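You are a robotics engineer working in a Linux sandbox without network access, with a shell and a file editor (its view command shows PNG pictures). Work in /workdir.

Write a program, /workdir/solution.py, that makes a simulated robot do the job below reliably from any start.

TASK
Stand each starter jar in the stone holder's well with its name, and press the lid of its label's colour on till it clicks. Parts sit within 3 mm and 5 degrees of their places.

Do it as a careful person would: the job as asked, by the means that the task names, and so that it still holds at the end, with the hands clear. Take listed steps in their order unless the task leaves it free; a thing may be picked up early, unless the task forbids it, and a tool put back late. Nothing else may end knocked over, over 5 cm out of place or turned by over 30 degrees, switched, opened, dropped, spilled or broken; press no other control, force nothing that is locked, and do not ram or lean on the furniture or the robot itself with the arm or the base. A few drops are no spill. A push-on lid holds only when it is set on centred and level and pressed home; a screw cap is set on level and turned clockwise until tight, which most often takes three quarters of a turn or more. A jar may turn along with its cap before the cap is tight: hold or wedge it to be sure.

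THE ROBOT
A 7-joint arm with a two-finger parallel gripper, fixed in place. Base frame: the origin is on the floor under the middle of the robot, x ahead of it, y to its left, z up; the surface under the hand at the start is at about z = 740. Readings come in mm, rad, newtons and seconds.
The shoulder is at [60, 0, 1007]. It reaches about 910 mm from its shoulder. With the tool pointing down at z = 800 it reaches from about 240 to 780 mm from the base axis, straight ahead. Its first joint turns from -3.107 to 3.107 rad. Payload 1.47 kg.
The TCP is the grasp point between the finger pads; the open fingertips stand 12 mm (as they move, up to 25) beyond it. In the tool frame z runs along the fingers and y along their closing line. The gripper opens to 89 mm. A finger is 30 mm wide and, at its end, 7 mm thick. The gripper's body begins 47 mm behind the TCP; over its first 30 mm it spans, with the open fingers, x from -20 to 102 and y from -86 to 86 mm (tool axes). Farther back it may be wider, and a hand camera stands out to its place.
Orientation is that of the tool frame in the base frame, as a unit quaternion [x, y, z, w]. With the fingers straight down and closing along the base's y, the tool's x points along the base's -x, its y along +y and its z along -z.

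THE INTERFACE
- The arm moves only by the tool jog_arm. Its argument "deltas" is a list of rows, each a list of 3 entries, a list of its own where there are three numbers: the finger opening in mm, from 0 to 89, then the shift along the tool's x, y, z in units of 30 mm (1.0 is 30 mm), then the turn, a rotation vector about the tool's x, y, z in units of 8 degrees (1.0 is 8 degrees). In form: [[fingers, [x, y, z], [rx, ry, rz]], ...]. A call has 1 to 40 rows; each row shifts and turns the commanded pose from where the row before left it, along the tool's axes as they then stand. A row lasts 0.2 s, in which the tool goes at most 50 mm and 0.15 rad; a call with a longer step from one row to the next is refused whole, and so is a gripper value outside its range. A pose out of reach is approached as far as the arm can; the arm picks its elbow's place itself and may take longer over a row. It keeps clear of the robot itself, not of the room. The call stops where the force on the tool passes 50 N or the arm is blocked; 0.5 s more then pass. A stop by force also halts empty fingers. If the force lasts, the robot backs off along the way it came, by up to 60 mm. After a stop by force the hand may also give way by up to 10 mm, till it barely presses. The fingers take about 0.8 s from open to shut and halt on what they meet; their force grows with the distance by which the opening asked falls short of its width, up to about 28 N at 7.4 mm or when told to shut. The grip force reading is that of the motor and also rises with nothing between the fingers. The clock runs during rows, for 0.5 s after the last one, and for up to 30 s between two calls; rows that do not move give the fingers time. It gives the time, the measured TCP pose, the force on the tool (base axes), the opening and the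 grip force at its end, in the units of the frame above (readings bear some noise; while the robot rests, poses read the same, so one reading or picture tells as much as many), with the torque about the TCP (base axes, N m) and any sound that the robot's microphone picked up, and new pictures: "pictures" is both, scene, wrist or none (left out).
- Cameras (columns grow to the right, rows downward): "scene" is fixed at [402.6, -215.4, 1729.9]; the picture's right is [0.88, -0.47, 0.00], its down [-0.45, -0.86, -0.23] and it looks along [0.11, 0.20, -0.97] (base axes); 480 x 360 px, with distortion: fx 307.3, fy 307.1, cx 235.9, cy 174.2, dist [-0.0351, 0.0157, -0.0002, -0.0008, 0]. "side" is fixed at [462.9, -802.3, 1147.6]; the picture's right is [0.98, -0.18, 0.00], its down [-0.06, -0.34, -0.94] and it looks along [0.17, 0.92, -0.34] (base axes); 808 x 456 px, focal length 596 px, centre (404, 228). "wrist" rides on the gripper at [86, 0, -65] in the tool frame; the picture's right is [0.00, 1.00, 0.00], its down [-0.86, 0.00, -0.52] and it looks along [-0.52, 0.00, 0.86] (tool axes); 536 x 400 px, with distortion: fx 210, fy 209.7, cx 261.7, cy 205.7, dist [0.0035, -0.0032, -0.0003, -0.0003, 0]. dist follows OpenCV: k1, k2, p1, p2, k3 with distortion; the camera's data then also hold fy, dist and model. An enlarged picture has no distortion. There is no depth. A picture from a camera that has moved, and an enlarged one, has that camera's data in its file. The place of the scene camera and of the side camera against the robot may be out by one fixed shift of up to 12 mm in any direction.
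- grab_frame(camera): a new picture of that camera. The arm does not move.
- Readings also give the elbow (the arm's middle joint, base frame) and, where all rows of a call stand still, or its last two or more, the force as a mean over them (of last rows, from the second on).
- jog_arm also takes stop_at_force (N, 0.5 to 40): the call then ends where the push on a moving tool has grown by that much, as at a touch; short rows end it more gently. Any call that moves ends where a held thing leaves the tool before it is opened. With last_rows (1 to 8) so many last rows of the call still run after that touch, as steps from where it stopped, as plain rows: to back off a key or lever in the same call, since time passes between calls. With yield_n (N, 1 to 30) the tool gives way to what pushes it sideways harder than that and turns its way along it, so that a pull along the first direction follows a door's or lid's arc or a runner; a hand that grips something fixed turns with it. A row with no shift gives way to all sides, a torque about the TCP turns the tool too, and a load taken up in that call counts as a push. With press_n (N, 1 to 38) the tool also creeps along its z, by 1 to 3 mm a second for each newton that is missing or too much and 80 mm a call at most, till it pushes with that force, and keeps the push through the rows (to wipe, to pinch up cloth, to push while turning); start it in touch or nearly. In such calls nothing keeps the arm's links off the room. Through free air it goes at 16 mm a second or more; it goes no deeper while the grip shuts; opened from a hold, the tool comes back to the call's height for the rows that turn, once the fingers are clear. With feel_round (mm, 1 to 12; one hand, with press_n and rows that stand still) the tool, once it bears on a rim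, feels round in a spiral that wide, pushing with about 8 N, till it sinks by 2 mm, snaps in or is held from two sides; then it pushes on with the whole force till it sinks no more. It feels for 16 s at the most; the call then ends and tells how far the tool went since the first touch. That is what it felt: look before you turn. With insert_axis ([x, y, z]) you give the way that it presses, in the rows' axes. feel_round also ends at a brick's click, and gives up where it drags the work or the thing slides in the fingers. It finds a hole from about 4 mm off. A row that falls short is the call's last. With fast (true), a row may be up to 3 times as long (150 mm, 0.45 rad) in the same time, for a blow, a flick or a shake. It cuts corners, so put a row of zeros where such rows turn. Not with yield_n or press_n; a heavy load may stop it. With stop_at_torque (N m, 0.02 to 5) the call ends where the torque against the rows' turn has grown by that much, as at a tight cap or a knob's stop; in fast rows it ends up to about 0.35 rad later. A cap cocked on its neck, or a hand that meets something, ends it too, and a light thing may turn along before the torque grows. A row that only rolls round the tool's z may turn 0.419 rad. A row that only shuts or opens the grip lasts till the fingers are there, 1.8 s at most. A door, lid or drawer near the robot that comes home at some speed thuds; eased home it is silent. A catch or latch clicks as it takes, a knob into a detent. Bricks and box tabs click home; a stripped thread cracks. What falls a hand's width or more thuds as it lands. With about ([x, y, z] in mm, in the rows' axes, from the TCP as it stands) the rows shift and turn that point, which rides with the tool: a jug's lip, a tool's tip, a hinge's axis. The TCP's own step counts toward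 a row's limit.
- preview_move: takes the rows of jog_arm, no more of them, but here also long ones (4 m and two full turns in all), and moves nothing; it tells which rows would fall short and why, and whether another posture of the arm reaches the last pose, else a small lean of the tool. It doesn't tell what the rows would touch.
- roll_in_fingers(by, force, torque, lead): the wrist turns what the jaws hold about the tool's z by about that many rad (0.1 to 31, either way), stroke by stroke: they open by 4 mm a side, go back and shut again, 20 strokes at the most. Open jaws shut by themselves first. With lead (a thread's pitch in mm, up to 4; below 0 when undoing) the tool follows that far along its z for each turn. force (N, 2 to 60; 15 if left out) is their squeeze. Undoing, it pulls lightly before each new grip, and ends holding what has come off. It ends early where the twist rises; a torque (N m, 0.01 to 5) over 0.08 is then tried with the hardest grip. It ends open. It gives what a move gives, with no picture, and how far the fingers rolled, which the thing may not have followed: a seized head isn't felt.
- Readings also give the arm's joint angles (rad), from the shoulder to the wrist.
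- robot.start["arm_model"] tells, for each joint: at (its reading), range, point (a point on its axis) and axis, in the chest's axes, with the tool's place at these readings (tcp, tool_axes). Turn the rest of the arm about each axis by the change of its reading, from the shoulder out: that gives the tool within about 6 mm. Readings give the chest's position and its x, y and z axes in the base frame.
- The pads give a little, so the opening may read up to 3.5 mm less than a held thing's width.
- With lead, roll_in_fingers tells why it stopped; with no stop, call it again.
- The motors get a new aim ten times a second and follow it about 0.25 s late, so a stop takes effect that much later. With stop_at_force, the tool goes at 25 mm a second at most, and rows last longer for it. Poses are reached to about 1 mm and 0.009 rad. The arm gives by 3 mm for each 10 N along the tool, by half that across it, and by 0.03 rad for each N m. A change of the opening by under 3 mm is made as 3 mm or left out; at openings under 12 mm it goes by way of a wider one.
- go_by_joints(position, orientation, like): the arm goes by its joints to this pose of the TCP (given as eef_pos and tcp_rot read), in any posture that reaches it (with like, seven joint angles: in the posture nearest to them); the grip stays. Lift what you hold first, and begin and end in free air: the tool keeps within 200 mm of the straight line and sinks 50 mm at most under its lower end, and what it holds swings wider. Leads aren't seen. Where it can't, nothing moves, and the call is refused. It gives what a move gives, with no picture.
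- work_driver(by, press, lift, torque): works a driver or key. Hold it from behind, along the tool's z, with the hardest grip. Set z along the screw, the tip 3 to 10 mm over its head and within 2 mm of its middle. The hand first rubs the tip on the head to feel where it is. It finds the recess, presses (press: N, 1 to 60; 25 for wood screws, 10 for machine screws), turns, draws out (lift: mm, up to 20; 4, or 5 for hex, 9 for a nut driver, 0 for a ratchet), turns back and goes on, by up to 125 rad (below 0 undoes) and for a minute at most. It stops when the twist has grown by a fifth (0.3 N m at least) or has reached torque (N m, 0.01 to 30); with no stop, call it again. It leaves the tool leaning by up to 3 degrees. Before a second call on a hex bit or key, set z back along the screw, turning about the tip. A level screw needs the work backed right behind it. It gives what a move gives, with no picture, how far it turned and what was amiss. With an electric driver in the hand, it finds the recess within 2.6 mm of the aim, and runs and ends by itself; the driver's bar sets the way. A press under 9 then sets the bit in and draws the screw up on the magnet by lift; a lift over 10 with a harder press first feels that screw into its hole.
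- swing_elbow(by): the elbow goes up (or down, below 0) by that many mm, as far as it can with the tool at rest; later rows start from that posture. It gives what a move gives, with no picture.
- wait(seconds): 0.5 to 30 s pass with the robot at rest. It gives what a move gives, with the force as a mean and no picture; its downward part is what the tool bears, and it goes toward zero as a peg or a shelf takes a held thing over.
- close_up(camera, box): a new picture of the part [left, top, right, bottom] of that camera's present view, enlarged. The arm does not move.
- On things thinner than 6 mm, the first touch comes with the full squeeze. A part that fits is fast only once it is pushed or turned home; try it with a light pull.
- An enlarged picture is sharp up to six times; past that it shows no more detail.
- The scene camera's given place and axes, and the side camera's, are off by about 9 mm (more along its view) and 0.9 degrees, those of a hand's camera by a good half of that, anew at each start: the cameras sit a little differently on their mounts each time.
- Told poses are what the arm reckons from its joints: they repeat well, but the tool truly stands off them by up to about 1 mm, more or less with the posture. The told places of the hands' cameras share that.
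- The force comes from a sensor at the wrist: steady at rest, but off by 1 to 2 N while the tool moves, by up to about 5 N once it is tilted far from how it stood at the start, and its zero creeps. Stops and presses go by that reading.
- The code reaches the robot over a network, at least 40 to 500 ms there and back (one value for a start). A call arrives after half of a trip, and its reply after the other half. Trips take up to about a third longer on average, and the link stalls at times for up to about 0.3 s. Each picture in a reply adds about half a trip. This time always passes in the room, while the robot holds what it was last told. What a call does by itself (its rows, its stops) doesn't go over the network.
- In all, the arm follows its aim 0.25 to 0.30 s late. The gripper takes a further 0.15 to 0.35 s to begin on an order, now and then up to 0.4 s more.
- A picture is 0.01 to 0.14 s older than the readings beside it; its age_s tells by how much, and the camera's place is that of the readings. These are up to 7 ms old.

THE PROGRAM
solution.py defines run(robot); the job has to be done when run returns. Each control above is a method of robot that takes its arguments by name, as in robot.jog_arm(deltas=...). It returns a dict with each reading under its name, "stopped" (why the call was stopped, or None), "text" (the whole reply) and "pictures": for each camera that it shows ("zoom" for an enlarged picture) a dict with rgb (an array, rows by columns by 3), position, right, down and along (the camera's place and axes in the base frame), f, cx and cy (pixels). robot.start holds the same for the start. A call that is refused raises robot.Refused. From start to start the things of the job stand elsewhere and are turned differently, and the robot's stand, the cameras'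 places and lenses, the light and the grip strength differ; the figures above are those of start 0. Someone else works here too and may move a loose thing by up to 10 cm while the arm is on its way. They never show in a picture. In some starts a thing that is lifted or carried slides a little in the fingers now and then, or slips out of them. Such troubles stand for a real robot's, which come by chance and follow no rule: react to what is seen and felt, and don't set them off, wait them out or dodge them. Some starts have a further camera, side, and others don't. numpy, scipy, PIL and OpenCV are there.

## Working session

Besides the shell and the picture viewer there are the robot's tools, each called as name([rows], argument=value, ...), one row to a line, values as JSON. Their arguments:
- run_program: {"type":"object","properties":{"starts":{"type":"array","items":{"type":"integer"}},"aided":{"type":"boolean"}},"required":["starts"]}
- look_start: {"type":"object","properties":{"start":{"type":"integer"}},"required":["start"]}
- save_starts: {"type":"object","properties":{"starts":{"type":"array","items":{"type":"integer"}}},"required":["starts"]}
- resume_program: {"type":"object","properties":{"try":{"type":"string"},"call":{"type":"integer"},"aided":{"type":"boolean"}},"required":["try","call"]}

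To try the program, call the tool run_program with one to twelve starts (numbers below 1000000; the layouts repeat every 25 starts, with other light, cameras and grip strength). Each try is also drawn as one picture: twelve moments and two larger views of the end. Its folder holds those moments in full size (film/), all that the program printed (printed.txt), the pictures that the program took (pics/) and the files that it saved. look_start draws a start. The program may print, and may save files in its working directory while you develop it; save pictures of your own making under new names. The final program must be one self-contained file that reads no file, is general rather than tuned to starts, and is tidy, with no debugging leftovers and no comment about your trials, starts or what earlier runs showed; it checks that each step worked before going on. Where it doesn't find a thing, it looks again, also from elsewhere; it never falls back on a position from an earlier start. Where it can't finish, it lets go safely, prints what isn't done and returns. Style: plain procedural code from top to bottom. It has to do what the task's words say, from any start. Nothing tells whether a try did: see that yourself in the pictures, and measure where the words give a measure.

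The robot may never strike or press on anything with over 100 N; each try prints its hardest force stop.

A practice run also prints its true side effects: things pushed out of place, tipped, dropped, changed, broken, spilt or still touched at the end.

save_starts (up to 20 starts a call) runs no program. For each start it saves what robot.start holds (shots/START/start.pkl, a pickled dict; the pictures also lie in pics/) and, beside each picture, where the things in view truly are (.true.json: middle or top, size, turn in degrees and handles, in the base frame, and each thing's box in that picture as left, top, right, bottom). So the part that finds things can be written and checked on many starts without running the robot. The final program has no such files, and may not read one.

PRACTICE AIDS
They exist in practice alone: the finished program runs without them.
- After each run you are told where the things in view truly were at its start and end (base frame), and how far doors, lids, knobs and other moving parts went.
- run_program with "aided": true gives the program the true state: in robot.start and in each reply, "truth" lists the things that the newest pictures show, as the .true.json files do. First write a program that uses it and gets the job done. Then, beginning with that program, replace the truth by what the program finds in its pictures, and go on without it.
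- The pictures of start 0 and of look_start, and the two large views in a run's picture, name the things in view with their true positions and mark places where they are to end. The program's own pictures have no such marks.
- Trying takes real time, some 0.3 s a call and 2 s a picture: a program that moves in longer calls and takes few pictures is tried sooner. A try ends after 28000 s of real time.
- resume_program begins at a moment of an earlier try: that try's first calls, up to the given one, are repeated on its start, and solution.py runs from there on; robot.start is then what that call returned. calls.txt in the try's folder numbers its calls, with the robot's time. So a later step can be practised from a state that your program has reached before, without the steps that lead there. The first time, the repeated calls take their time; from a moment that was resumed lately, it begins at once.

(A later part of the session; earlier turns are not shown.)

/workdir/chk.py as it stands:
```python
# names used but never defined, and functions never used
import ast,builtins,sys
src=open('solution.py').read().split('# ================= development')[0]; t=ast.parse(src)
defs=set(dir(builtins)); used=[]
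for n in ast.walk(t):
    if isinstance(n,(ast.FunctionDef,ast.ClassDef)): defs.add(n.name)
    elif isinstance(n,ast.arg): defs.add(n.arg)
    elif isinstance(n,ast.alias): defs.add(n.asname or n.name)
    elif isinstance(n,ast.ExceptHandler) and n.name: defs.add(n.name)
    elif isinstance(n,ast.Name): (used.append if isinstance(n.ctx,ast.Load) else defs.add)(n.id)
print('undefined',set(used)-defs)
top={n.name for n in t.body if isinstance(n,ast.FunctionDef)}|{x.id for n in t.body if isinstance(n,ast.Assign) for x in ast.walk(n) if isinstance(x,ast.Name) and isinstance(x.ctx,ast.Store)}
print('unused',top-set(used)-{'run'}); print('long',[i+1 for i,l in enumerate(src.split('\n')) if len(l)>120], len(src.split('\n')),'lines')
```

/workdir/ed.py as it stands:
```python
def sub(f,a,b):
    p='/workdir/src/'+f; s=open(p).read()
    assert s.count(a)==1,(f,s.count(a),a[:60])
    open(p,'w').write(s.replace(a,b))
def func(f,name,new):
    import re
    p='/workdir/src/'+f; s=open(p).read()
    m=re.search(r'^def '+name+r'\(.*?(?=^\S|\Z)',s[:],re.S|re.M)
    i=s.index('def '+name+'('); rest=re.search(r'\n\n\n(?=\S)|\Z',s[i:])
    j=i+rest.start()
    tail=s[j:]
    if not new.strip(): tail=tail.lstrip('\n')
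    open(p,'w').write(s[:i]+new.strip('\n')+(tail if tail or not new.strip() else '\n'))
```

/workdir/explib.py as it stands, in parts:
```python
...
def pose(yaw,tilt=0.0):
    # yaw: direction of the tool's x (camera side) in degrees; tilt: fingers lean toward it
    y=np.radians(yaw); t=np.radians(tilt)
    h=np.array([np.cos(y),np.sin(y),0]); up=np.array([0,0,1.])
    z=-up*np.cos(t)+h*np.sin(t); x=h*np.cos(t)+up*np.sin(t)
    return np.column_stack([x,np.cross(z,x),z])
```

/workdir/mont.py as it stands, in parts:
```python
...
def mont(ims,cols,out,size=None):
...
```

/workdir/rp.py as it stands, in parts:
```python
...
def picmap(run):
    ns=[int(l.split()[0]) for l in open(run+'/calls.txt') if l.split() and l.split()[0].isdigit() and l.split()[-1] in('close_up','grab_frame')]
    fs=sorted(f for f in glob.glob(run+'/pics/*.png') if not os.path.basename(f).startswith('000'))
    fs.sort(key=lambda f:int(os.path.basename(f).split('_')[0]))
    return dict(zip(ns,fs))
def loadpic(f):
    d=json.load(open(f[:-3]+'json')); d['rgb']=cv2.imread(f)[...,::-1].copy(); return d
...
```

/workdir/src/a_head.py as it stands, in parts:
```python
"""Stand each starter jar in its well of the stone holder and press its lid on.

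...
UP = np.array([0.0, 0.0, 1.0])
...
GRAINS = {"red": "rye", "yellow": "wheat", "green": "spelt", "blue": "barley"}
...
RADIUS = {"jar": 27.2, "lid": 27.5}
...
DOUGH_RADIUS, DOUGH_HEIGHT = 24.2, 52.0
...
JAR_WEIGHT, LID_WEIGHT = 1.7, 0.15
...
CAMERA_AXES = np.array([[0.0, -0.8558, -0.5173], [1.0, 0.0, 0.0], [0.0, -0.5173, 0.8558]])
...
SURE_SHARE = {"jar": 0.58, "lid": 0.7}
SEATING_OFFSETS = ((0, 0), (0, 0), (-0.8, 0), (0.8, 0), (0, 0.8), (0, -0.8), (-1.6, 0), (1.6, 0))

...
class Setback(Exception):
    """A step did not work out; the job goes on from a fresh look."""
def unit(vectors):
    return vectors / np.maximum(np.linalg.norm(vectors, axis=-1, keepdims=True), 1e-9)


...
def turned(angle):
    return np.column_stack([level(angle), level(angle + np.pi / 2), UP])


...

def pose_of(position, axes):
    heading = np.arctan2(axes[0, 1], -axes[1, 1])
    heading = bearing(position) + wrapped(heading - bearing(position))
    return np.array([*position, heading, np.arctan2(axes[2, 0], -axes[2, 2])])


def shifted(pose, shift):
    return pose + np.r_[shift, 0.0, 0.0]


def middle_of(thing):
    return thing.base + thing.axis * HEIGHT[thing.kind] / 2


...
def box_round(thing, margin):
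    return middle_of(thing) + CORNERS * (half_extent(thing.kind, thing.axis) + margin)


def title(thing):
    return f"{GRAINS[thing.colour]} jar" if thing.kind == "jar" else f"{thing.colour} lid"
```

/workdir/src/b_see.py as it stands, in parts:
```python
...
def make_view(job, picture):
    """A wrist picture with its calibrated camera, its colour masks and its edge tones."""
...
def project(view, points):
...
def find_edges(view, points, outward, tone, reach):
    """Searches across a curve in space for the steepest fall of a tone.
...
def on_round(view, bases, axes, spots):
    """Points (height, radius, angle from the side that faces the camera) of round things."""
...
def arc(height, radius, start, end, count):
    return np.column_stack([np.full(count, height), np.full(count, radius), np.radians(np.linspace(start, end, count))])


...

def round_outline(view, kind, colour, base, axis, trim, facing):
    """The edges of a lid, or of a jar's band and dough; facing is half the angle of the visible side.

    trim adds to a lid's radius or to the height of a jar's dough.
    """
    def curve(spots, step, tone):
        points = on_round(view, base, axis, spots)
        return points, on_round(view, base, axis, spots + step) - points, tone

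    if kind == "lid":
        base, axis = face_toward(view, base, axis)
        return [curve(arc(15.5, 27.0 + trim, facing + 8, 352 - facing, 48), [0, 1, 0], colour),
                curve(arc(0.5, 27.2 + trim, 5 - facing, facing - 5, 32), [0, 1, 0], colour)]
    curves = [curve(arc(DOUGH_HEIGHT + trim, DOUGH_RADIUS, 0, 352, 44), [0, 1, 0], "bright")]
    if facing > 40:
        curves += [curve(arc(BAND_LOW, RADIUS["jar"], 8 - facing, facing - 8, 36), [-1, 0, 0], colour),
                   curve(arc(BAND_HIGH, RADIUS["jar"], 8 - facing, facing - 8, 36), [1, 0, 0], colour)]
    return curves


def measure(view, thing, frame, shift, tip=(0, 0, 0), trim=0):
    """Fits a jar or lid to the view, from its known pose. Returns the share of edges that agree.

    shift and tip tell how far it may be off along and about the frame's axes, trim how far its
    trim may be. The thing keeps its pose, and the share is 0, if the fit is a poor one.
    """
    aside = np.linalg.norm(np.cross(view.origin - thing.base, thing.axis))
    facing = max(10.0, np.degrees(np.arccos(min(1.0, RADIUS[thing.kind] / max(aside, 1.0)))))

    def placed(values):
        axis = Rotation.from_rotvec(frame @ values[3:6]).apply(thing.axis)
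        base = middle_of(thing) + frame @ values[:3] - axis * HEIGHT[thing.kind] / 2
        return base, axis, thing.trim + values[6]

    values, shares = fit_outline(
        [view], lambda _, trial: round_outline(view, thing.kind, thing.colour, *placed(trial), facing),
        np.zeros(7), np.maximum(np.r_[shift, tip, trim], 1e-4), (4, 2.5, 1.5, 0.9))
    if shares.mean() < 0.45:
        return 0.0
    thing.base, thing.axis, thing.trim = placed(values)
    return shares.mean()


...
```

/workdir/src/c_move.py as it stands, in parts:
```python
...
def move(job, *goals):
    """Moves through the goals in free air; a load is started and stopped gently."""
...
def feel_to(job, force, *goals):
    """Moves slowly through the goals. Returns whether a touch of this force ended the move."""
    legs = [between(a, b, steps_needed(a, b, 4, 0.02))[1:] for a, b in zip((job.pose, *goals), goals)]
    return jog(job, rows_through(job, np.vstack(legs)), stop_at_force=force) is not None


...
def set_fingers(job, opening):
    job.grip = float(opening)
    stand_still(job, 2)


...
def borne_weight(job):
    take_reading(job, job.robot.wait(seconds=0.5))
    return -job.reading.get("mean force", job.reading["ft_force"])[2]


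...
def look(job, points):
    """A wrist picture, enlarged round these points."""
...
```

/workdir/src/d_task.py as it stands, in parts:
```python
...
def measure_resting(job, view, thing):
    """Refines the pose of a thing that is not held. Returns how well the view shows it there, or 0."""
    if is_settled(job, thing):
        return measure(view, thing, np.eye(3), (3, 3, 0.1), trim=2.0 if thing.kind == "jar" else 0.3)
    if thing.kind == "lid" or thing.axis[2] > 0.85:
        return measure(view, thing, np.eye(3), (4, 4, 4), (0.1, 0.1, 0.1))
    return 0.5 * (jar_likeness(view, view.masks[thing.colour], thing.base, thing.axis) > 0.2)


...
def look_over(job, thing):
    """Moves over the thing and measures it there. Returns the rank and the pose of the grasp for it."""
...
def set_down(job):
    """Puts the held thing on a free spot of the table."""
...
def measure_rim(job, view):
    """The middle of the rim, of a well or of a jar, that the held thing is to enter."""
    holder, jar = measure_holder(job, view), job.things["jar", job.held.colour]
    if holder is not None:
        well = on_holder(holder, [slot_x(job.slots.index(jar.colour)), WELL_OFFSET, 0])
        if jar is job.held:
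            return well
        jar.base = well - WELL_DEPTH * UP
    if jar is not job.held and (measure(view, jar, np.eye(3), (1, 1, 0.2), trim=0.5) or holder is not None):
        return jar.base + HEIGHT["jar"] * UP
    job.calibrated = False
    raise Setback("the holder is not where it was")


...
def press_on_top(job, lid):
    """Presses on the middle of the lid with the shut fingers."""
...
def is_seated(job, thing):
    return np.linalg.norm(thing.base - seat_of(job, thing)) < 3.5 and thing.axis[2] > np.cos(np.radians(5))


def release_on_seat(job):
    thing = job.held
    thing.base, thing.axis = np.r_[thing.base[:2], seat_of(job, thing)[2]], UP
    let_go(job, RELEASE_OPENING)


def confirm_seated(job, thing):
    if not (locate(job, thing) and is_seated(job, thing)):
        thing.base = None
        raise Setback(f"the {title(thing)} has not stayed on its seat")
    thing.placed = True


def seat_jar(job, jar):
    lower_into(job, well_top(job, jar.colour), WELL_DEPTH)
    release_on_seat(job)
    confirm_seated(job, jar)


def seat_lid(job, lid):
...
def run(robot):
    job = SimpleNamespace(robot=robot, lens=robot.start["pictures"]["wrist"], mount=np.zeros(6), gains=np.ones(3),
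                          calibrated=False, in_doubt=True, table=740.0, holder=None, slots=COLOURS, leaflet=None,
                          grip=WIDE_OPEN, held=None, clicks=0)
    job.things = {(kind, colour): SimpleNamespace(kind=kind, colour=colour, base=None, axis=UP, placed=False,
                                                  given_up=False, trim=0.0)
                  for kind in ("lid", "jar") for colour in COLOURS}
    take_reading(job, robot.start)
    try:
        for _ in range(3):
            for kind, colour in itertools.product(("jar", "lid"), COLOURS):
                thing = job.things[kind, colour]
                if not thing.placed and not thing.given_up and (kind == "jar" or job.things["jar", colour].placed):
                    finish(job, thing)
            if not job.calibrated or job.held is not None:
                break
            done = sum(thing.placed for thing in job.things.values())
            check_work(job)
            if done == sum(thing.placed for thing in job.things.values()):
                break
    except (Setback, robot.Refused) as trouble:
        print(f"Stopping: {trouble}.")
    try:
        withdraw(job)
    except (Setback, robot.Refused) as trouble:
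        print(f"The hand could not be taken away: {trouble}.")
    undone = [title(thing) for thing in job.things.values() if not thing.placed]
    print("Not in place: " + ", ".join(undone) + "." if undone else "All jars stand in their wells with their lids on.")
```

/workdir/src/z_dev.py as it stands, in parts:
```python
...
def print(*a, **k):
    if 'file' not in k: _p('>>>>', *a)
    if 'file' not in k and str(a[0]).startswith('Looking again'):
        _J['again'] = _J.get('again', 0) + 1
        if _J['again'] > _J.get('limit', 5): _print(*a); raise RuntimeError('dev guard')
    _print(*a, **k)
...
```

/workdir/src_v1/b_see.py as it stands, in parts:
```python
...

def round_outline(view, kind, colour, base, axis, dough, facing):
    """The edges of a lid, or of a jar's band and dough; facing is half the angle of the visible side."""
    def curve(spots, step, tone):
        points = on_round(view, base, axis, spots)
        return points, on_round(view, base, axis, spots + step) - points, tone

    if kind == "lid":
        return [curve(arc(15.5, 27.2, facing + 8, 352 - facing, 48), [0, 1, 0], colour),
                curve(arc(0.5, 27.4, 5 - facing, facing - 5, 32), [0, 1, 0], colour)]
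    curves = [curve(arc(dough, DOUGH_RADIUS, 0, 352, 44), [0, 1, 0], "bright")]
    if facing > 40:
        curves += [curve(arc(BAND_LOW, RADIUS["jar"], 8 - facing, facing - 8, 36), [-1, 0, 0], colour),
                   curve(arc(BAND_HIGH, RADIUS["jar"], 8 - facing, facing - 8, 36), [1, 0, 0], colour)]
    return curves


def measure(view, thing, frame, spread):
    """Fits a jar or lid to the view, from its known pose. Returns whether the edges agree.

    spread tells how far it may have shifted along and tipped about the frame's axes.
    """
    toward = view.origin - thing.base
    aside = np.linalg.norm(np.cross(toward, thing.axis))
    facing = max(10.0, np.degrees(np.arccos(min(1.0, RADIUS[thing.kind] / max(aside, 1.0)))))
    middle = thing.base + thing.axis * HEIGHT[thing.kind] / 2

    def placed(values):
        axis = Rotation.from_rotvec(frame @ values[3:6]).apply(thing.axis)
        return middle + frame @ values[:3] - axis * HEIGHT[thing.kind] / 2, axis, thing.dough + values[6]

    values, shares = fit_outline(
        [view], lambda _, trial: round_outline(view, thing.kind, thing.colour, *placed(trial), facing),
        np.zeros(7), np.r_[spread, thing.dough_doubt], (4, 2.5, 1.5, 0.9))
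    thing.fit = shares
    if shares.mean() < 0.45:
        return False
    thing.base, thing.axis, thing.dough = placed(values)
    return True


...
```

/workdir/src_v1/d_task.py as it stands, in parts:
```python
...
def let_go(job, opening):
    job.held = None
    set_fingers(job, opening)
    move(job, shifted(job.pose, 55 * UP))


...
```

```bash
cd /workdir && cat > st2.py <<'EOF'
import re,sys,glob,pickle,numpy as np
np.set_printoptions(precision=2,suppress=True,linewidth=200)
arr=lambda s: np.array([float(x) for x in s.split()])
R=[];P=[]
for f in sorted(sum([glob.glob(f'runs/{a}*/dev.txt') for a in sys.argv[1:]],[])):
    L=open(f).read().split('\n'); held=False; rows=[]
    for i,l in enumerate(L):
        m=re.search(r'choose_grasp.*\[([^\]]*)\]',l)
        m=re.search(r'meas (\w+) (\w+) True .*base\[([^\]]*)\] hand\[([^\]]*)\] ax\[([^\]]*)\] d(\S+) err\[([^\]]*)\]',l)
        if m:
            d=dict(base=arr(m[3]),hand=arr(m[4]),ax=arr(m[5]),trim=float(m[6]),err=arr(m[7]))
            if m[2]=='lid': lid=d
            else: jar=d
            if not held and m[2]=='lid': rest=d
        if 'pick_up' in l: held='lid' in [x for x in L[:i] if 'meas' in x][-1]; pre=rest if held else None; k=0
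        if held and ' stop4 ' in l:
            ok='pres25' in ''.join(L[i+1:i+3]); k+=1
            p=arr(re.search(r' p\[([^\]]*)\]',l)[1].replace(',',' '))
            print(f[5:-8].ljust(12),k,'OK ' if ok else 'rim','lid-jar err',lid['err']-jar['err'],'lid-rest err',lid['err']-pre['err'],'aim',(lid['base']-jar['base'])[:2],'trim',lid['trim'],'ax',lid['ax'][:2],'z',round(p[2]-lid['hand'][2]-jar['base'][2],1))
            R.append(np.r_[lid['err']-jar['err'],lid['err']-pre['err']])
        if held and re.search(r' w(6\d|7\d)\.',l): held=False
print(np.mean(R,0),np.std(R,0))
EOF
python3 st2.py 013 | cut -c1-190
```

```text
013_start13  1 OK  lid-jar err [-0.3 -0.1  0.1] lid-rest err [-0.1 -0.4  0.2] aim [-0.3 -0.2] trim 0.16 ax [0.3 0.4] z 71.2
013_start13  1 rim lid-jar err [-0.4  0.7 -0.7] lid-rest err [ 0.   0.4 -0.6] aim [  1.5 -82.4] trim 0.22 ax [0.5 0.4] z 80.8
013_start13  2 rim lid-jar err [-1.1  0.2 -0.2] lid-rest err [-0.3  0.3 -0.1] aim [-0.1  0.2] trim 0.22 ax [0.1 0.1] z 80.4
013_start13  3 OK  lid-jar err [-0.3  0.3 -0.2] lid-rest err [ 0.5  0.4 -0.1] aim [-1.3 -1.8] trim 0.22 ax [0.4 0.3] z 71.8
013_start13  1 rim lid-jar err [-1.2  0.3 -1.4] lid-rest err [-0.7  0.4 -1.4] aim [-0.3  0.4] trim 0.27 ax [ 0.2 -0.8] z 79.6
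013_start13  2 OK  lid-jar err [-1.1  0.8 -1.8] lid-rest err [-0.4  0.8 -1.8] aim [-0.1 -0.3] trim 0.27 ax [0.  0.2] z 70.8
013_start13  1 rim lid-jar err [-0.1  0.8 -1.4] lid-rest err [ 0.   0.9 -1.4] aim [-0.2 -0.2] trim 0.21 ax [ 0.5 -0.6] z 79.3
013_start13  2 rim lid-jar err [ 0.2  1.4 -0.3] lid-rest err [-0.4  1.2 -0.3] aim [0.2 0.4] trim 0.21 ax [-0.1 -0.2] z 81.5
013_start13  3 rim lid-jar err [ 0.2  0.8 -1.2] lid-rest err [-0.3  0.8 -1.2] aim [-0.7  0.9] trim 0.21 ax [-0.  -0.6] z 79.3
013_start13  4 rim lid-jar err [-0.4  1.3 -1.4] lid-rest err [-0.9  1.2 -1.5] aim [ 0.6 -0.6] trim 0.21 ax [ 0.1 -0.3] z 80.6
013_start13  5 rim lid-jar err [ 0.   1.6 -1.3] lid-rest err [-0.4  1.4 -1.4] aim [0.9 0.6] trim 0.21 ax [ 0.6 -0.2] z 79.5
013_start13  6 OK  lid-jar err [-0.3  0.1 -0.9] lid-rest err [-0.5  1.1 -0.8] aim [-0.3 -0.8] trim 0.21 ax [-0.2 -0.4] z 70.8
013_start14  1 OK  lid-jar err [ 0.4  0.3 -2.4] lid-rest err [ 0.8 -0.2 -2.1] aim [0.4 0.4] trim 0.46 ax [ 0.3 -0.4] z 69.8
013_start14  1 rim lid-jar err [-2.   0.8 -1.2] lid-rest err [-1.7  0.  -1.2] aim [-0.2 -0.1] trim 0.49 ax [ 0.9 -0.2] z 80.5
013_start14  2 rim lid-jar err [-1.3 -0.1 -1.3] lid-rest err [-1.  -0.9 -1.4] aim [-0.3 -0.2] trim 0.49 ax [0.  0.2] z 79.9
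013_start14  3 OK  lid-jar err [-0.6 -0.1 -0.8] lid-rest err [-1.4 -1.  -0.9] aim [-0.6 -0.1] trim 0.49 ax [0.5 0.2] z 70.3
013_start14  1 rim lid-jar err [-1.   0.5 -1.1] lid-rest err [-0.4 -0.4 -1.1] aim [-0.1 -0.5] trim 0.45 ax [0.5 0.2] z 80.1
013_start14  2 rim lid-jar err [-1.4 -0.2 -0.6] lid-rest err [-0.3 -1.4 -0.6] aim [-0.4 -0.2] trim 0.45 ax [0.1 0.1] z 80.1
013_start14  3 OK  lid-jar err [-1.6  0.9 -1.3] lid-rest err [-0.4 -0.4 -1.3] aim [-0.7 -0.2] trim 0.45 ax [0.5 0.2] z 70.1
013_start14  1 rim lid-jar err [-1.1 -0.5 -0.6] lid-rest err [-0.4 -0.4 -0.6] aim [-0.2 -0.5] trim 0.46 ax [ 0.9 -0.3] z 79.7
013_start14  2 rim lid-jar err [-0.7 -0.1 -1. ] lid-rest err [ 0.2  0.1 -0.9] aim [ 0.2 -0.1] trim 0.46 ax [ 0.7 -0.1] z 79.8
013_start14  3 OK  lid-jar err [-0.9  0.7 -0.7] lid-rest err [-0.2  0.6 -0.7] aim [-1.  -0.2] trim 0.46 ax [ 0.7 -0.3] z 70.5
013_start18  1 rim lid-jar err [-0.1  0.3 -0.7] lid-rest err [ 0.5  0.3 -0.7] aim [-0.1  0.3] trim 0.35 ax [-0.1  0. ] z 81.0
013_start18  2 rim lid-jar err [ 0.2  0.6 -0.5] lid-rest err [ 0.8  0.3 -0.5] aim [0.1 0.6] trim 0.35 ax [0.4 0.1] z 80.6
013_start18  3 OK  lid-jar err [-0.1 -0.5 -0.8] lid-rest err [ 0.7  0.3 -0.8] aim [-1.1  0.4] trim 0.35 ax [0.2 0.4] z 71.0
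013_start18  1 OK  lid-jar err [ 0.3 -0.1 -0.4] lid-rest err [-0.8 -0.7 -0.4] aim [0.2 0. ] trim -0.06 ax [ 1.1 -0.2] z 71.7
013_start18  1 rim lid-jar err [ 0.4 -0.1 -0.6] lid-rest err [-0.8  0.2 -0.6] aim [ 0.3 -0.1] trim -0.02 ax [0.4 0. ] z 80.3
013_start18  2 OK  lid-jar err [ 1.1 -0.5 -0.3] lid-rest err [-0.5 -0.1 -0.3] aim [0.1 0.4] trim -0.02 ax [0.  0.2] z 71.5
013_start18  1 OK  lid-jar err [ 0.1  0.1 -1. ] lid-rest err [-0.5 -0.2 -0.9] aim [0.1 0. ] trim 0.12 ax [0.3 0.7] z 71.0
013_start20  1 OK  lid-jar err [-0.9  0.5 -0.3] lid-rest err [-0.4 -0.1 -0.1] aim [ 0.1 -0.6] trim 0.13 ax [0.3 0.3] z 70.9
013_start20  1 OK  lid-jar err [-0.4  0.7 -0.8] lid-rest err [-1.1  0.7 -0.7] aim [ 0.5 -0.2] trim 0.1 ax [ 0.7 -0.2] z 71.1
013_start20  1 OK  lid-jar err [ 0.1  1.  -0.8] lid-rest err [-0.6  0.6 -0.7] aim [0.1 0.1] trim 0.1 ax [ 0.4 -0.8] z 71.1
013_start20  1 rim lid-jar err [-0.4 -0.1 -0.7] lid-rest err [-0.5  0.6 -0.8] aim [-0.4 -0.1] trim 0.15 ax [0.2 0.4] z 81.6
013_start20  2 OK  lid-jar err [-1.  -1.  -0.4] lid-rest err [-0.5  0.1 -0.6] aim [0. 0.] trim 0.15 ax [0.3 0. ] z 71.6
013_start21  1 OK  lid-jar err [-0.7  0.3 -1.1] lid-rest err [-0.2 -0.3 -0.8] aim [0.3 0.4] trim 0.25 ax [ 0.1 -0.1] z 70.8
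013_start21  1 OK  lid-jar err [-0.5 -0.1 -0.4] lid-rest err [-0.3 -0.1 -0.3] aim [ 0.5 -0.1] trim 0.26 ax [-0.3  0.3] z 71.2
013_start21  1 OK  lid-jar err [-0.7  0.2  0. ] lid-rest err [-0.7  0.5  0. ] aim [0.2 0.2] trim 0.24 ax [ 0.8 -0.4] z 71.9
013_start21  1 rim lid-jar err [ 0.   0.6 -1.2] lid-rest err [-0.6 -0.2 -1.2] aim [-0.1 -0.4] trim 0.34 ax [0.2 0.2] z 79.8
013_start21  2 rim lid-jar err [ 0.2  0.3 -1.4] lid-rest err [-0.1 -0.7 -1.5] aim [0.  0.4] trim 0.34 ax [ 0.8 -0.4] z 79.5
013_start21  3 OK  lid-jar err [-0.3  0.6 -1. ] lid-rest err [-0.6  0.  -1.1] aim [-0.3  0.6] trim 0.34 ax [ 0.3 -0.2] z 70.8
013_start22  1 rim lid-jar err [-1.2 -0.2 -0.5] lid-rest err [ 0.2 -0.6 -0.5] aim [-0.2 -0.2] trim 0.27 ax [-0.2  0.2] z 80.8
013_start22  2 OK  lid-jar err [-0.3 -0.1 -0.6] lid-rest err [ 0.5 -0.7 -0.6] aim [-0.3  0.8] trim 0.27 ax [0.2 0.2] z 71.0
013_start22  1 OK  lid-jar err [-0.2  0.  -1. ] lid-rest err [ 0.2 -0.2 -0.8] aim [-0.2  0. ] trim 0.28 ax [ 0.  -0.1] z 72.1
013_start22  1 rim lid-jar err [-0.8  0.2 -0.9] lid-rest err [-0.7  0.5 -0.8] aim [0.1 0.2] trim 0.21 ax [0.3 0.1] z 80.4
013_start22  2 OK  lid-jar err [-0.8 -0.5 -0.6] lid-rest err [-0.6 -0.1 -0.5] aim [ 0.1 -0.5] trim 0.21 ax [ 0.2 -0.3] z 71.0
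013_start22  1 rim lid-jar err [-0.3  0.1 -0.3] lid-rest err [-0.3 -0.6 -0.2] aim [-0.2  0.1] trim 0.15 ax [-0.5 -0.2] z 80.1
013_start22  2 rim lid-jar err [-1.  0.  0.] lid-rest err [-0.6 -0.5  0. ] aim [0.1 0.2] trim 0.15 ax [-0.6 -0.8] z 79.7
013_start22  3 OK  lid-jar err [-0.7  0.3  0. ] lid-rest err [-0.4 -0.1  0. ] aim [-0.7  0.4] trim 0.15 ax [-0.2 -0.7] z 71.3
[-0.48  0.27 -0.79 -0.34  0.07 -0.76] [0.6  0.52 0.5  0.51 0.61 0.5 ]
```

```bash
cd /workdir && cat > lib.py <<'EOF'
import importlib.util,os,pickle,sys,numpy as np,cv2
from types import SimpleNamespace as NS
sys.path.insert(0,'/workdir')
import rp
def load():
    src=''.join(open('/workdir/src/'+f).read() for f in('a_head.py','b_see.py','c_move.py','d_task.py'))
    import types; S=types.ModuleType('S'); exec(compile(src,'sol','exec'),S.__dict__); return S
S=load()
np.set_printoptions(precision=2,suppress=True,linewidth=220)
class Run:
    def __init__(s,name):
        s.dir='/workdir/runs/'+name; s.rec=pickle.load(open(s.dir+'/rec.pkl','rb')); s.map=rp.picmap(s.dir)
        s.pics={r['n']:r for r in s.rec if r['what']=='pic'}; s.meas=[r for r in s.rec if r['what']=='meas']
    def job(s,n):
        r=s.pics[n]
        return NS(mount=r['mount'],gains=r['gains'],holder=r['holder'],leaflet=r['leaflet'],table=r['table'],slots=S.COLOURS,held=None,things={k:NS(**t) for k,t in r['things'].items()})
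    def view(s,n): return S.make_view(s.job(n),rp.loadpic(s.map[n]))
EOF
cat > t_edge.py <<'EOF'
from lib import *
R=Run(sys.argv[1]); ims=[]
ms=[m for m in R.meas if m['kind']=='lid' and m['colour']==sys.argv[2]]
for m in ms[1:4]:
    v=R.view(m['n']); b,a,t=m['after']
    aside=np.linalg.norm(np.cross(v.origin-b,a)); facing=np.degrees(np.arccos(27.5/aside))
    im=v.picture['rgb'][...,::-1].copy(); px=S.project(v,b+S.CORNERS*[31,31,0]+a*8); lo=px.min(0).astype(int)-10; hi=px.max(0).astype(int)+10
    lo=np.maximum(lo,0); k=520/(hi-lo).max(); im=cv2.resize(im[lo[1]:hi[1],lo[0]:hi[0]],None,fx=k,fy=k,interpolation=cv2.INTER_CUBIC)
    print(m['n'],(b-v.tcp)@v.tool,a@v.tool*57.3,t,v.picture['f'])
    for c in S.round_outline(v,'lid',m['colour'],b,a,t,facing):
        e,nn,g=S.find_edges(v,*c,1.5); p=S.project(v,c[0]); print(np.round(((e-p)*nn).sum(1)*100).astype(int)[::2])
        for q in e: cv2.circle(im,tuple(((q-lo+.5)*k).astype(int)),1,(0,255,255),-1)
    ims.append(im)
from mont import mont
mont(ims,3,'/workdir/pics/a.png')
EOF
python3 t_edge.py 013_start14 blue; python3 t_edge.py 013_start14 yellow
```

```text
216 [-12.46   0.07  25.25] [ 28.84  -0.33 -49.51] 0.0633265077543936 416.4
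[ 90  76  55  44  32  21   7  -3  -6 -13 -15 -11 -13 -14 -11 -13  -1   0  11  19  43  52  62  80]
[  21   -1  -39  -59  -78  -90 -103 -115 -111 -110 -101  -89  -65  -46   -6   41]
222 [-13.47   0.52  26.68] [ 27.77   0.05 -50.13] 0.06332649982520708 291.5
[ 60  53  19  23 -14  10  -1  -9  -9  -5 -14  -1  -3  -4  -2  -1  -6  -2  -3  11  13  25  64  81]
[ 66  46   3 -13 -54 -69 -76 -92 -86 -96 -71 -70 -52 -12  28  66]
222 [-13.84   0.57  26.84] [ 26.43   0.05 -50.84] 0.06332649960827905 291.5
[ 84  45  41  21  15  -1  -3  -5  -6  -1  -8   5   0  -5   5  -3  -4 -14 -11  -5  21   8  65  92]
[102  78  62  10  -5 -35 -40 -59 -47 -57 -54 -24 -11  26  78 104]
150 [ 0.82 -0.82 24.3 ] [ -0.2   0.4 -57.3] 0.48602123492871496 432.0
[-18 -28 -18 -16  -5   3   5   8  20  21  22  22  23  19  13  10  12  10   7   1  -9 -21 -23  -6]
[-1  3  4  8  4  6  6  5 11  6  8  3  7  2  7  9]
156 [ 0.01  0.53 25.28] [  0.69  -0.07 -57.3 ] 0.4860212304742483 279.2
[-43 -24  -7 -19  -3  -3   1  -2  14   4  12   8   2   2  -1  12   6  12 -18 -20  -6 -15  -3 -15]
[  5  13 -12 168  22  -1 -11 -12 -13   0  -4  -5   6  20  31  22]
158 [-0.16  0.45 25.54] [  1.1   -0.15 -57.29] 0.48602122887565735 284.1
[-19  -6 -15   3  14  14  12  15   9  13  -1  -1  -3  -2   2  -6 -13 -13  -5 -15  21   4  -3 -22]
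[   6 -131  165   25    6    5    8   -9   12   -4   -6  -10    1   -3   -9    0]
```

View /workdir/pics/a.png

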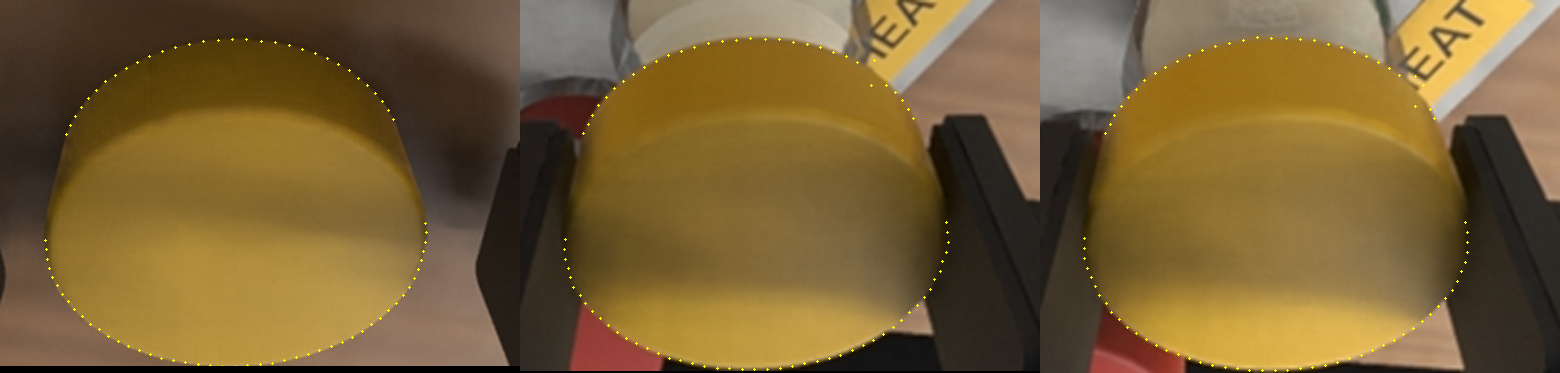

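```bash
cd /workdir && cat > t_shape.py <<'EOF'
from lib import *
import glob
from scipy.optimize import least_squares
D=[]
for d in sorted(glob.glob('runs/01[23]_*')):
    R=Run(os.path.basename(d))
    for m in R.meas:
        if m['kind']!='lid' or not m['ok'] or m['ok']<0.85: continue
        b,a,t=m['after']; j=R.job(m['n'])
        held=abs(b[2]-j.table)>3
        if held and b[2]<j.table+90: continue
        v=R.view(m['n']); aside=np.linalg.norm(np.cross(v.origin-b,a))
        if aside<60: continue
        facing=np.degrees(np.arccos(27.5/aside)); E=[]
        for c in S.round_outline(v,'lid',m['colour'],b,a,0.2,facing): E.append(S.find_edges(v,*c,1.2))
        v.tones=v.masks=None; v.picture={k:x for k,x in v.picture.items() if k!='rgb'}
        tr={x['name']:np.array(x['centre'],float) for x in R.pics[m['n']]['truth'] if 'centre' in x}
        D.append(dict(v=v,b=b,a=a,facing=facing,E=E,held=held,table=j.table,col=m['colour'],run=d,n=m['n'],truth=tr.get(m['colour']+' lid')))
pickle.dump(D,open('shape.pkl','wb')); print(len(D),sum(d['held'] for d in D))
EOF
python3 t_shape.py; cat > t_shape2.py <<'EOF'
from lib import *
from scipy.optimize import least_squares
from scipy.spatial.transform import Rotation
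D=pickle.load(open('shape.pkl','rb'))
def res(d,sh,p):
    a=Rotation.from_rotvec(d['v'].tool[:,1]*p[3]).apply(d['a']); b=d['b']+p[:3]; f=d['facing']; out=[]
    for (e,n,g),sp in zip(d['E'],(S.arc(sh[1],sh[0],f+8,352-f,48),S.arc(sh[3],sh[2],5-f,f-5,32))):
        out.append(((S.project(d['v'],S.on_round(d['v'],b,a,sp))-e)*n).sum(1)*g)
    return np.concatenate(out)
def fit(d,sh,pin):
    def F(p): return np.r_[res(d,sh,p)/0.15/2,(d['b'][2]+p[2]-d['table'])/0.7*pin,p[3]/(0.06 if d['held'] else 1e-4)]
    r=least_squares(F,np.zeros(4),loss='soft_l1',f_scale=.7); return r.x,r.cost
rest=[d for d in D if not d['held']]; held=[d for d in D if d['held']]
for sh in [(27.2,15.5,27.4,.5),(27.2,15.9,27.4,.5),(27.2,16.3,27.4,.5),(27.0,16.3,27.4,.5),(27.2,15.9,27.6,.5),(27.2,15.9,27.4,0.1),(27.0,15.9,27.2,0.1),(27.0,16.0,27.5,0.0),(26.9,16.0,27.2,0.0),(27.2,16.0,27.2,0.0)]:
    fr=[fit(d,sh,0) for d in rest[::2]]; fh=[fit(d,sh,0) for d in held[::3]]
    near=np.array([d['v'].origin[2]-d['table']<120 for d in rest[::2]])
    dz=np.array([d['b'][2]+p[2]-d['table'] for d,(p,c) in zip(rest[::2],fr)])
    print(sh,'cost %.2f %.2f'%(np.mean([c for p,c in fr]),np.mean([c for p,c in fh])),'dz near %.2f±%.2f far %.2f±%.2f'%(dz[near].mean(),dz[near].std(),dz[~near].mean(),dz[~near].std()),'held shift',np.mean([p[:3]@d['v'].tool for d,(p,c) in zip(held[::3],fh)],0),'pitch',np.mean([p[3]*57.3 for p,c in fh]).round(2))
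EOF
python3 t_shape2.py
```

```text
566 422
(27.2, 15.5, 27.4, 0.5) cost 5.71 8.56 dz near 0.11±0.38 far 0.21±0.36 held shift [-0.02 -0.    0.02] pitch -0.13
(27.2, 15.9, 27.4, 0.5) cost 5.60 8.61 dz near -0.45±0.39 far -0.40±0.36 held shift [-0.2  -0.    0.45] pitch 0.19
(27.2, 16.3, 27.4, 0.5) cost 6.09 8.80 dz near -1.01±0.39 far -1.01±0.37 held shift [-0.39 -0.    0.87] pitch 0.52
(27.0, 16.3, 27.4, 0.5) cost 7.63 8.13 dz near -0.70±0.39 far -0.38±0.38 held shift [-0.04 -0.01  0.45] pitch 0.81
(27.2, 15.9, 27.6, 0.5) cost 6.53 7.86 dz near -0.63±0.39 far -0.84±0.36 held shift [-0.46 -0.    0.55] pitch 0.38
(27.2, 15.9, 27.4, 0.1) cost 6.09 8.80 dz near -0.61±0.39 far -0.61±0.37 held shift [-0.37 -0.    0.48] pitch 0.52
(27.0, 15.9, 27.2, 0.1) cost 6.34 8.88 dz near -0.12±0.39 far 0.47±0.38 held shift [ 0.23 -0.01 -0.05] pitch 0.61
(27.0, 16.0, 27.5, 0.0) cost 9.26 8.17 dz near -0.59±0.39 far -0.43±0.38 held shift [-0.24 -0.01  0.22] pitch 1.06
(26.9, 16.0, 27.2, 0.0) cost 7.68 8.66 dz near -0.15±0.40 far 0.58±0.40 held shift [ 0.32 -0.02 -0.15] pitch 0.93
(27.2, 16.0, 27.2, 0.0) cost 6.12 10.28 dz near -0.62±0.39 far -0.39±0.37 held shift [-0.21  0.    0.5 ] pitch 0.47
```

```bash
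cd /workdir && cat > st3.py <<'EOF'
from lib import *
import re,glob
arr=lambda s: np.array([float(x) for x in s.replace(',',' ').split()])
out=[]
for d in sorted(sum([glob.glob(f'runs/{a}*') for a in sys.argv[1:]],[])):
    R=Run(os.path.basename(d)); L=open(d+'/dev.txt').read().split('\n')
    for i,l in enumerate(L):
        if ' stop4 ' not in l or ' w5' not in l: continue
        n=int(l.split()[0][1:]); ms=[m for m in R.meas if m['n']<n]; lid=ms[-1]
        if lid['kind']!='lid' or lid['n']!=n-1: continue
        jar=[m for m in ms if m['kind']=='jar' and m['colour']==lid['colour']][-1]
        import json; js=json.load(open(R.map[lid['n']][:-3]+'json')); tool=np.column_stack([js['right'],js['down'],js['along']])@S.CAMERA_AXES.T
        tcp=np.array(js['position'])-tool@S.CAMERA_PLACE; H=S.turned(S.pose_of(tcp,tool)[3])
        tr={x['name']:np.array(x['centre'],float) for x in R.pics[lid['n']]['truth'] if 'centre' in x}
        jn=S.GRAINS[lid['colour']]+' starter jar'
        if jn not in tr: continue
        p=arr(re.search(r' p\[([^\]]*)\]',l)[1]); ok='pres25' in ''.join(L[i+1:i+3])
        est=lid['after'][0]-jar['after'][0]; true=tr[lid['colour']+' lid']-tr[jn]
        out.append(np.r_[ok,((est+p-tcp)@H)[:2],((est-true)@H)[:2],(est-true)[:2],((est)@H)[:2],(p-tcp)[:2]])
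o=np.array(out); o=o[np.abs(o[:,1:3]).max(1)<4]
print(len(o),'ok',o[:,0].mean(),'err tool',o[:,3:5].mean(0),o[:,3:5].std(0),'err base',o[:,5:7].mean(0))
for k in(0,1): print(k,'aim at end',o[o[:,0]==k,1:3].mean(0),o[o[:,0]==k,1:3].std(0),'aim at pic',o[o[:,0]==k,7:9].mean(0),'move',o[o[:,0]==k,9:11].mean(0))
for lo in np.arange(-2,1.6,.5):
    s=(o[:,1]>=lo)&(o[:,1]<lo+.5); t=(o[:,2]>=lo)&(o[:,2]<lo+.5); print(lo,'x',s.sum(),o[s,0].mean().round(2) if s.any() else '', 'y',t.sum(),o[t,0].mean().round(2) if t.any() else '')
EOF
python3 st3.py 011 012; python3 st3.py 013
```

```text
127 ok 0.5669291338582677 err tool [-0.48  0.07] [0.53 0.46] err base [-0.32  0.1 ]
0 aim at end [0.1  0.41] [0.61 0.47] aim at pic [ 0.07 -0.03] move [0.22 0.48]
1 aim at end [0.06 0.22] [0.62 0.57] aim at pic [-0.01 -0.03] move [0.25 0.39]
-2.0 x 0  y 0 
-1.5 x 2 0.5 y 4 0.75
-1.0 x 18 0.72 y 8 0.75
-0.5 x 44 0.48 y 15 0.67
0.0 x 30 0.63 y 47 0.6
0.5 x 24 0.58 y 46 0.48
1.0 x 8 0.38 y 7 0.43
1.5 x 1 1.0 y 0 
48 ok 0.5 err tool [-0.55  0.15] [0.66 0.56] err base [-0.51  0.32]
0 aim at end [0.03 0.51] [0.71 0.5 ] aim at pic [-0.12  0.02] move [0.35 0.59]
1 aim at end [-0.27  0.34] [0.72 0.43] aim at pic [-0.1   0.05] move [0.18 0.65]
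-2.0 x 0  y 0 
-1.5 x 6 0.67 y 0 
-1.0 x 10 0.6 y 1 0.0
-0.5 x 11 0.45 y 8 0.62
0.0 x 11 0.36 y 16 0.56
0.5 x 8 0.62 y 18 0.5
1.0 x 1 0.0 y 5 0.2
1.5 x 1 0.0 y 0 
```

```bash
cd /workdir && cat > st4.py <<'EOF'
import re,sys,glob,numpy as np
np.set_printoptions(precision=2,suppress=True,linewidth=200)
arr=lambda s: np.array([float(x) for x in s.replace(',',' ').split()])
for f in sorted(sum([glob.glob(f'runs/{a}*/dev.txt') for a in sys.argv[1:]],[])):
    L=[l for l in open(f) if l.startswith('#')]; o=[];u=[]
    for a,b,c in zip(L,L[1:],L[2:]):
        pa,pb,pc=(arr(re.search(r' p\[([^\]]*)\]',l)[1]) for l in(a,b,c))
        if ' stop4 ' in b and ' w5' in b:
            r=(pa-[60,0,0])*[1,1,0]; r/=np.linalg.norm(r); t=np.cross([0,0,1],r); o.append([(pb-pa)@r,(pb-pa)@t,arr(re.search(r' q\[([^\]]*)\]',b)[1])[2]])
    o=np.array(o); print(f[5:-8],len(o),o.mean(0),o.std(0))
EOF
python3 st4.py 011 012
```

```text
011_start1 12 [0.42 0.15 0.38] [0.38 0.37 0.33]
011_start11 14 [-0.03 -0.02  0.51] [0.58 0.53 0.18]
011_start12 14 [ 0.16 -0.02  0.76] [0.41 0.22 0.5 ]
011_start5 14 [0.   0.03 0.69] [0.44 0.41 0.2 ]
011_start7 15 [0.1  0.09 0.34] [0.33 0.41 0.26]
011_start9 12 [-0.04  0.06  0.65] [0.27 0.51 0.79]
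012_start13 11 [0.04 0.16 0.07] [0.46 0.45 0.24]
012_start14 12 [ 0.09 -0.13  0.46] [0.43 0.51 0.13]
012_start15 11 [ 0.32 -0.08 -0.22] [0.37 0.17 0.22]
012_start16 8 [ 0.26  0.07 -0.12] [0.51 0.43 0.11]
012_start17 12 [0.06 0.24 0.31] [0.5  0.31 0.19]
012_start18 20 [-0.08 -0.05 -0.06] [0.44 0.34 0.1 ]
012_start19 10 [-0.2  -0.11  0.36] [0.73 0.47 0.21]
012_start20 19 [0.01 0.05 0.43] [0.4  0.54 0.18]
012_start21 13 [-0.04 -0.03  0.17] [0.49 0.32 0.22]
012_start22 14 [-0.15 -0.12 -0.14] [0.47 0.39 0.23]
012_start23 10 [ 0.21 -0.1   0.25] [0.44 0.39 0.22]
012_start24 9 [ 0.11 -0.02  0.46] [0.43 0.34 0.23]
```

```bash
cd /workdir && cat > t_cp.py <<'EOF'
from lib import *
from scipy.spatial.transform import Rotation
for s in range(0,40,5):
    st=pickle.load(open(f'shots/{s}/start.pkl','rb')); p=st['pictures']['wrist']; R=Rotation.from_quat(st['tcp_rot']).as_matrix()
    print(s,(np.array(p['position'])-st['eef_pos'])@R, Rotation.from_matrix(R.T@np.column_stack([p['right'],p['down'],p['along']])@S.CAMERA_AXES.T).as_rotvec()*1e3)
EOF
python3 t_cp.py
```

```text
0 [ 86.4    0.47 -63.9 ] [ 0.01 -0.22  0.51]
5 [ 86.33  -0.83 -63.93] [0.41 0.38 0.03]
10 [ 85.7   0.4 -63.8] [ 0.21  1.3  -0.04]
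15 [ 86.87   0.5  -63.97] [-1.05  0.25  0.24]
20 [ 85.8   -0.57 -63.8 ] [-1.68 -1.25 -1.01]
25 [ 85.47   0.46 -64.17] [-0.68  1.78 -0.  ]
30 [ 85.27   0.4  -64.37] [-0.3   2.05  0.98]
35 [ 87.    -0.75 -63.8 ] [-0.48  1.42  0.07]
```

```bash
cd /workdir && cat > p5.py <<'EOF'
from ed import *
sub('b_see.py', '''def round_outline(view, kind, colour, base, axis, trim, facing):
    """The edges of a lid, or of a jar's band and dough; facing is half the angle of the visible side.

    trim adds to a lid's radius or to the height of a jar's dough.
    """
''', '''def round_outline(view, kind, colour, base, axis, dough, facing):
    """The edges of a lid, or of a jar's band and dough; facing is half the angle of the visible side."""
''')
sub('b_see.py', '27.0 + trim', '27.2')
sub('b_see.py', '27.2 + trim', '27.4')
sub('b_see.py', 'arc(DOUGH_HEIGHT + trim, DOUGH_RADIUS', 'arc(dough, DOUGH_RADIUS')
sub('b_see.py', 'tip=(0, 0, 0), trim=0)', 'tip=(0, 0, 0), dough=0)')
sub('b_see.py', '''frame's axes, trim how far its
    trim may be. The thing keeps its pose, and the share is 0, if the fit is a poor one.''', '''frame's axes, dough how far
    the height of a jar's dough may be. If the fit is poor, the thing keeps its pose and the share is 0.''')
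sub('b_see.py', 'thing.trim + values[6]', 'thing.dough + values[6]')
sub('b_see.py', 'np.r_[shift, tip, trim]', 'np.r_[shift, tip, dough]')
sub('b_see.py', 'thing.axis, thing.trim = placed', 'thing.axis, thing.dough = placed')
sub('d_task.py', '(3, 3, 0.1), trim=2.0 if thing.kind == "jar" else 0.3)', '(3, 3, 0.4), dough=2)')
sub('d_task.py', '(1, 1, 0.2), trim=0.5)', '(1, 1, 0.4), dough=0.5)')
sub('d_task.py', 'trim=0.0)', 'dough=DOUGH_HEIGHT)')
sub('a_head.py', 'SEATING_OFFSETS = ((0, 0), (0, 0), (-0.8, 0), (0.8, 0), (0, 0.8), (0, -0.8), (-1.6, 0), (1.6, 0))',
    '''
# Where a part is aimed, try by try, along the hand's heading and across it; held parts look 0.5 mm too far back.
SEATING_OFFSETS = ((-0.5, 0), (-0.5, 0), (-1.1, 0), (0.1, 0), (-0.5, 0.7), (-0.5, -0.7), (-1.8, 0), (0.8, 0))''')
EOF
python3 p5.py && sed -i 's/thing\.trim/thing.dough/g' src/z_dev.py && sh build.sh dev && python3 chk.py; sed -n 25,60p src/a_head.py
```

```text
undefined set()
unused set()
long [431, 441, 503, 746, 1183] 1420 lines
BAND_LOW, BAND_HIGH = 26.8, 44.8
DOUGH_RADIUS, DOUGH_HEIGHT = 24.2, 52.0
LID_SEAT = 70.0
JAR_WEIGHT, LID_WEIGHT = 1.7, 0.15
HOLDER_SIZE = np.array([340.0, 110.0, 32.0])
WELL_PITCH, WELL_OFFSET, WELL_RADIUS, WELL_DEPTH = 82.0, 12.0, 27.8, 20.0
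LABEL_OFFSET, LABEL_HALF, LABEL_RISE = -37.0, np.array([31.9, 11.9]), 0.9
LEAFLET_WIDTH, LEAFLET_DEPTH, LEAFLET_HEIGHT, LEAFLET_LEAN = 420.0, 195.0, 265.0, np.radians(30)

# The robot.
SHOULDER = np.array([60.0, 0.0, 1007.0])
TABLE_REACH = 1020.0
UPPER_ARM, FOREARM, FOREARM_SKEW = 297.7, 351.2, np.radians(12.75)
WRIST_BACK, WRIST_ASIDE = 247.0, 76.0
CAMERA_PLACE = np.array([86.3, 0.0, -64.1])
CAMERA_AXES = np.array([[0.0, -0.8558, -0.5173], [1.0, 0.0, 0.0], [0.0, -0.5173, 0.8558]])
WIDE_OPEN, RELEASE_OPENING, FINGER_HALF = 89.0, 64.0, 15.0
LEAST_LEAN, MOST_LEAN = np.radians(-35), np.radians(60)
JAR_GRASP_HEIGHT = 60.0
CARRY_HEIGHT = {"jar": 46.0, "lid": 18.0}
GOOD_LIKENESS = {"jar": 0.35, "lid": 0.5}
SURE_SHARE = {"jar": 0.58, "lid": 0.7}

# Where a part is aimed, try by try, along the hand's heading and across it; held parts look 0.5 mm too far back.
SEATING_OFFSETS = ((-0.5, 0), (-0.5, 0), (-1.1, 0), (0.1, 0), (-0.5, 0.7), (-0.5, -0.7), (-1.8, 0), (0.8, 0))

# Where the hand looks from, as azimuth, radius, height over the table and lean, in degrees and mm.
REST_STATION = (0, 420, 340, 10)
SURVEY_STATIONS = (
    ((-30, 480, 320, 40), (0, 480, 320, 40), (30, 480, 320, 40), (25, 400, 290, 10), (-25, 400, 290, 10)),
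    ((-32, 660, 300, 40), (-10, 660, 300, 40), (10, 660, 300, 40), (28, 640, 300, 40), (0, 420, 280, 10)),
    ((-40, 500, 300, 30), (-15, 580, 310, 47), (15, 580, 310, 47), (34, 460, 300, 25), (-12, 400, 290, 20)))


class Setback(Exception):
    """A step did not work out; the job goes on from a fresh look."""
```

```bash
cd /workdir && cat > p6.py <<'EOF'
from ed import *
func('d_task.py', 'pick_up', '''def take_hold(job, thing, grasp):
    """Lowers the open fingers round the thing and, if it is still there, shuts them on it."""
    middle, opening = middle_of(thing), job.grip
    move(job, np.r_[grasp[:2], job.pose[2], grasp[3:]])
    if feel_to(job, 5, grasp):
        move(job, shifted(job.pose, UP))
    view = look(job, box_round(thing, 10))
    in_place = measure_resting(job, view, thing) and np.linalg.norm(middle_of(thing) - middle) < 5
    if job.pose[2] > grasp[2] + 5 or not in_place:
        let_go(job, opening)
        raise Setback(f"the fingers did not get round the {title(thing)}")
    set_fingers(job, 0)
    if abs(job.reading["opening"] - 2 * RADIUS[thing.kind]) > 4:
        let_go(job, opening)
        raise Setback(f"the fingers did not close on the {title(thing)}")
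    job.held = thing
    thing.base_in_hand = (thing.base - view.tcp) @ view.tool * [1, 0, 1]
    thing.axis_in_hand = unit(thing.axis @ view.tool * [1, 0, 1])
''')
func('d_task.py', 'advance', '''def holds_fast(job, lid):
    """Lifts a lid that was found on its jar a little, and sets it back if the jar comes along."""
    move(job, shifted(job.pose, 10 * UP))
    weight = borne_weight(job)
    feel_to(job, 4, shifted(job.pose, -20 * UP))
    release_on_seat(job)
    return weight - borne_weight(job) > JAR_WEIGHT / 2 + LID_WEIGHT


def advance(job, thing):
    """Takes the thing to its seat or, if it lies badly, to where it is easier to take."""
    rank, grasp = look_over(job, thing)
    if is_seated(job, thing):
        if thing.kind == "lid" and not thing.clicked:
            press_on_top(job, thing)
        confirm_seated(job, thing)
        return
    take_hold(job, thing, grasp)
    move(job, shifted(job.pose, 10 * UP))
    if rank > 0:
        set_down(job)
    elif thing.kind == "jar":
        seat_jar(job, thing)
    else:
        seat_lid(job, thing)
''')
EOF
grep -n "clicks" src/*.py
```

```text
src/c_move.py:144:    job.clicks += "snap" in str(reading.get("heard"))
src/d_task.py:440:    clicks = job.clicks
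src/d_task.py:444:    if job.clicks == clicks:
src/d_task.py:446:    if job.clicks == clicks:
src/d_task.py:518:                          grip=WIDE_OPEN, held=None, clicks=0)
```

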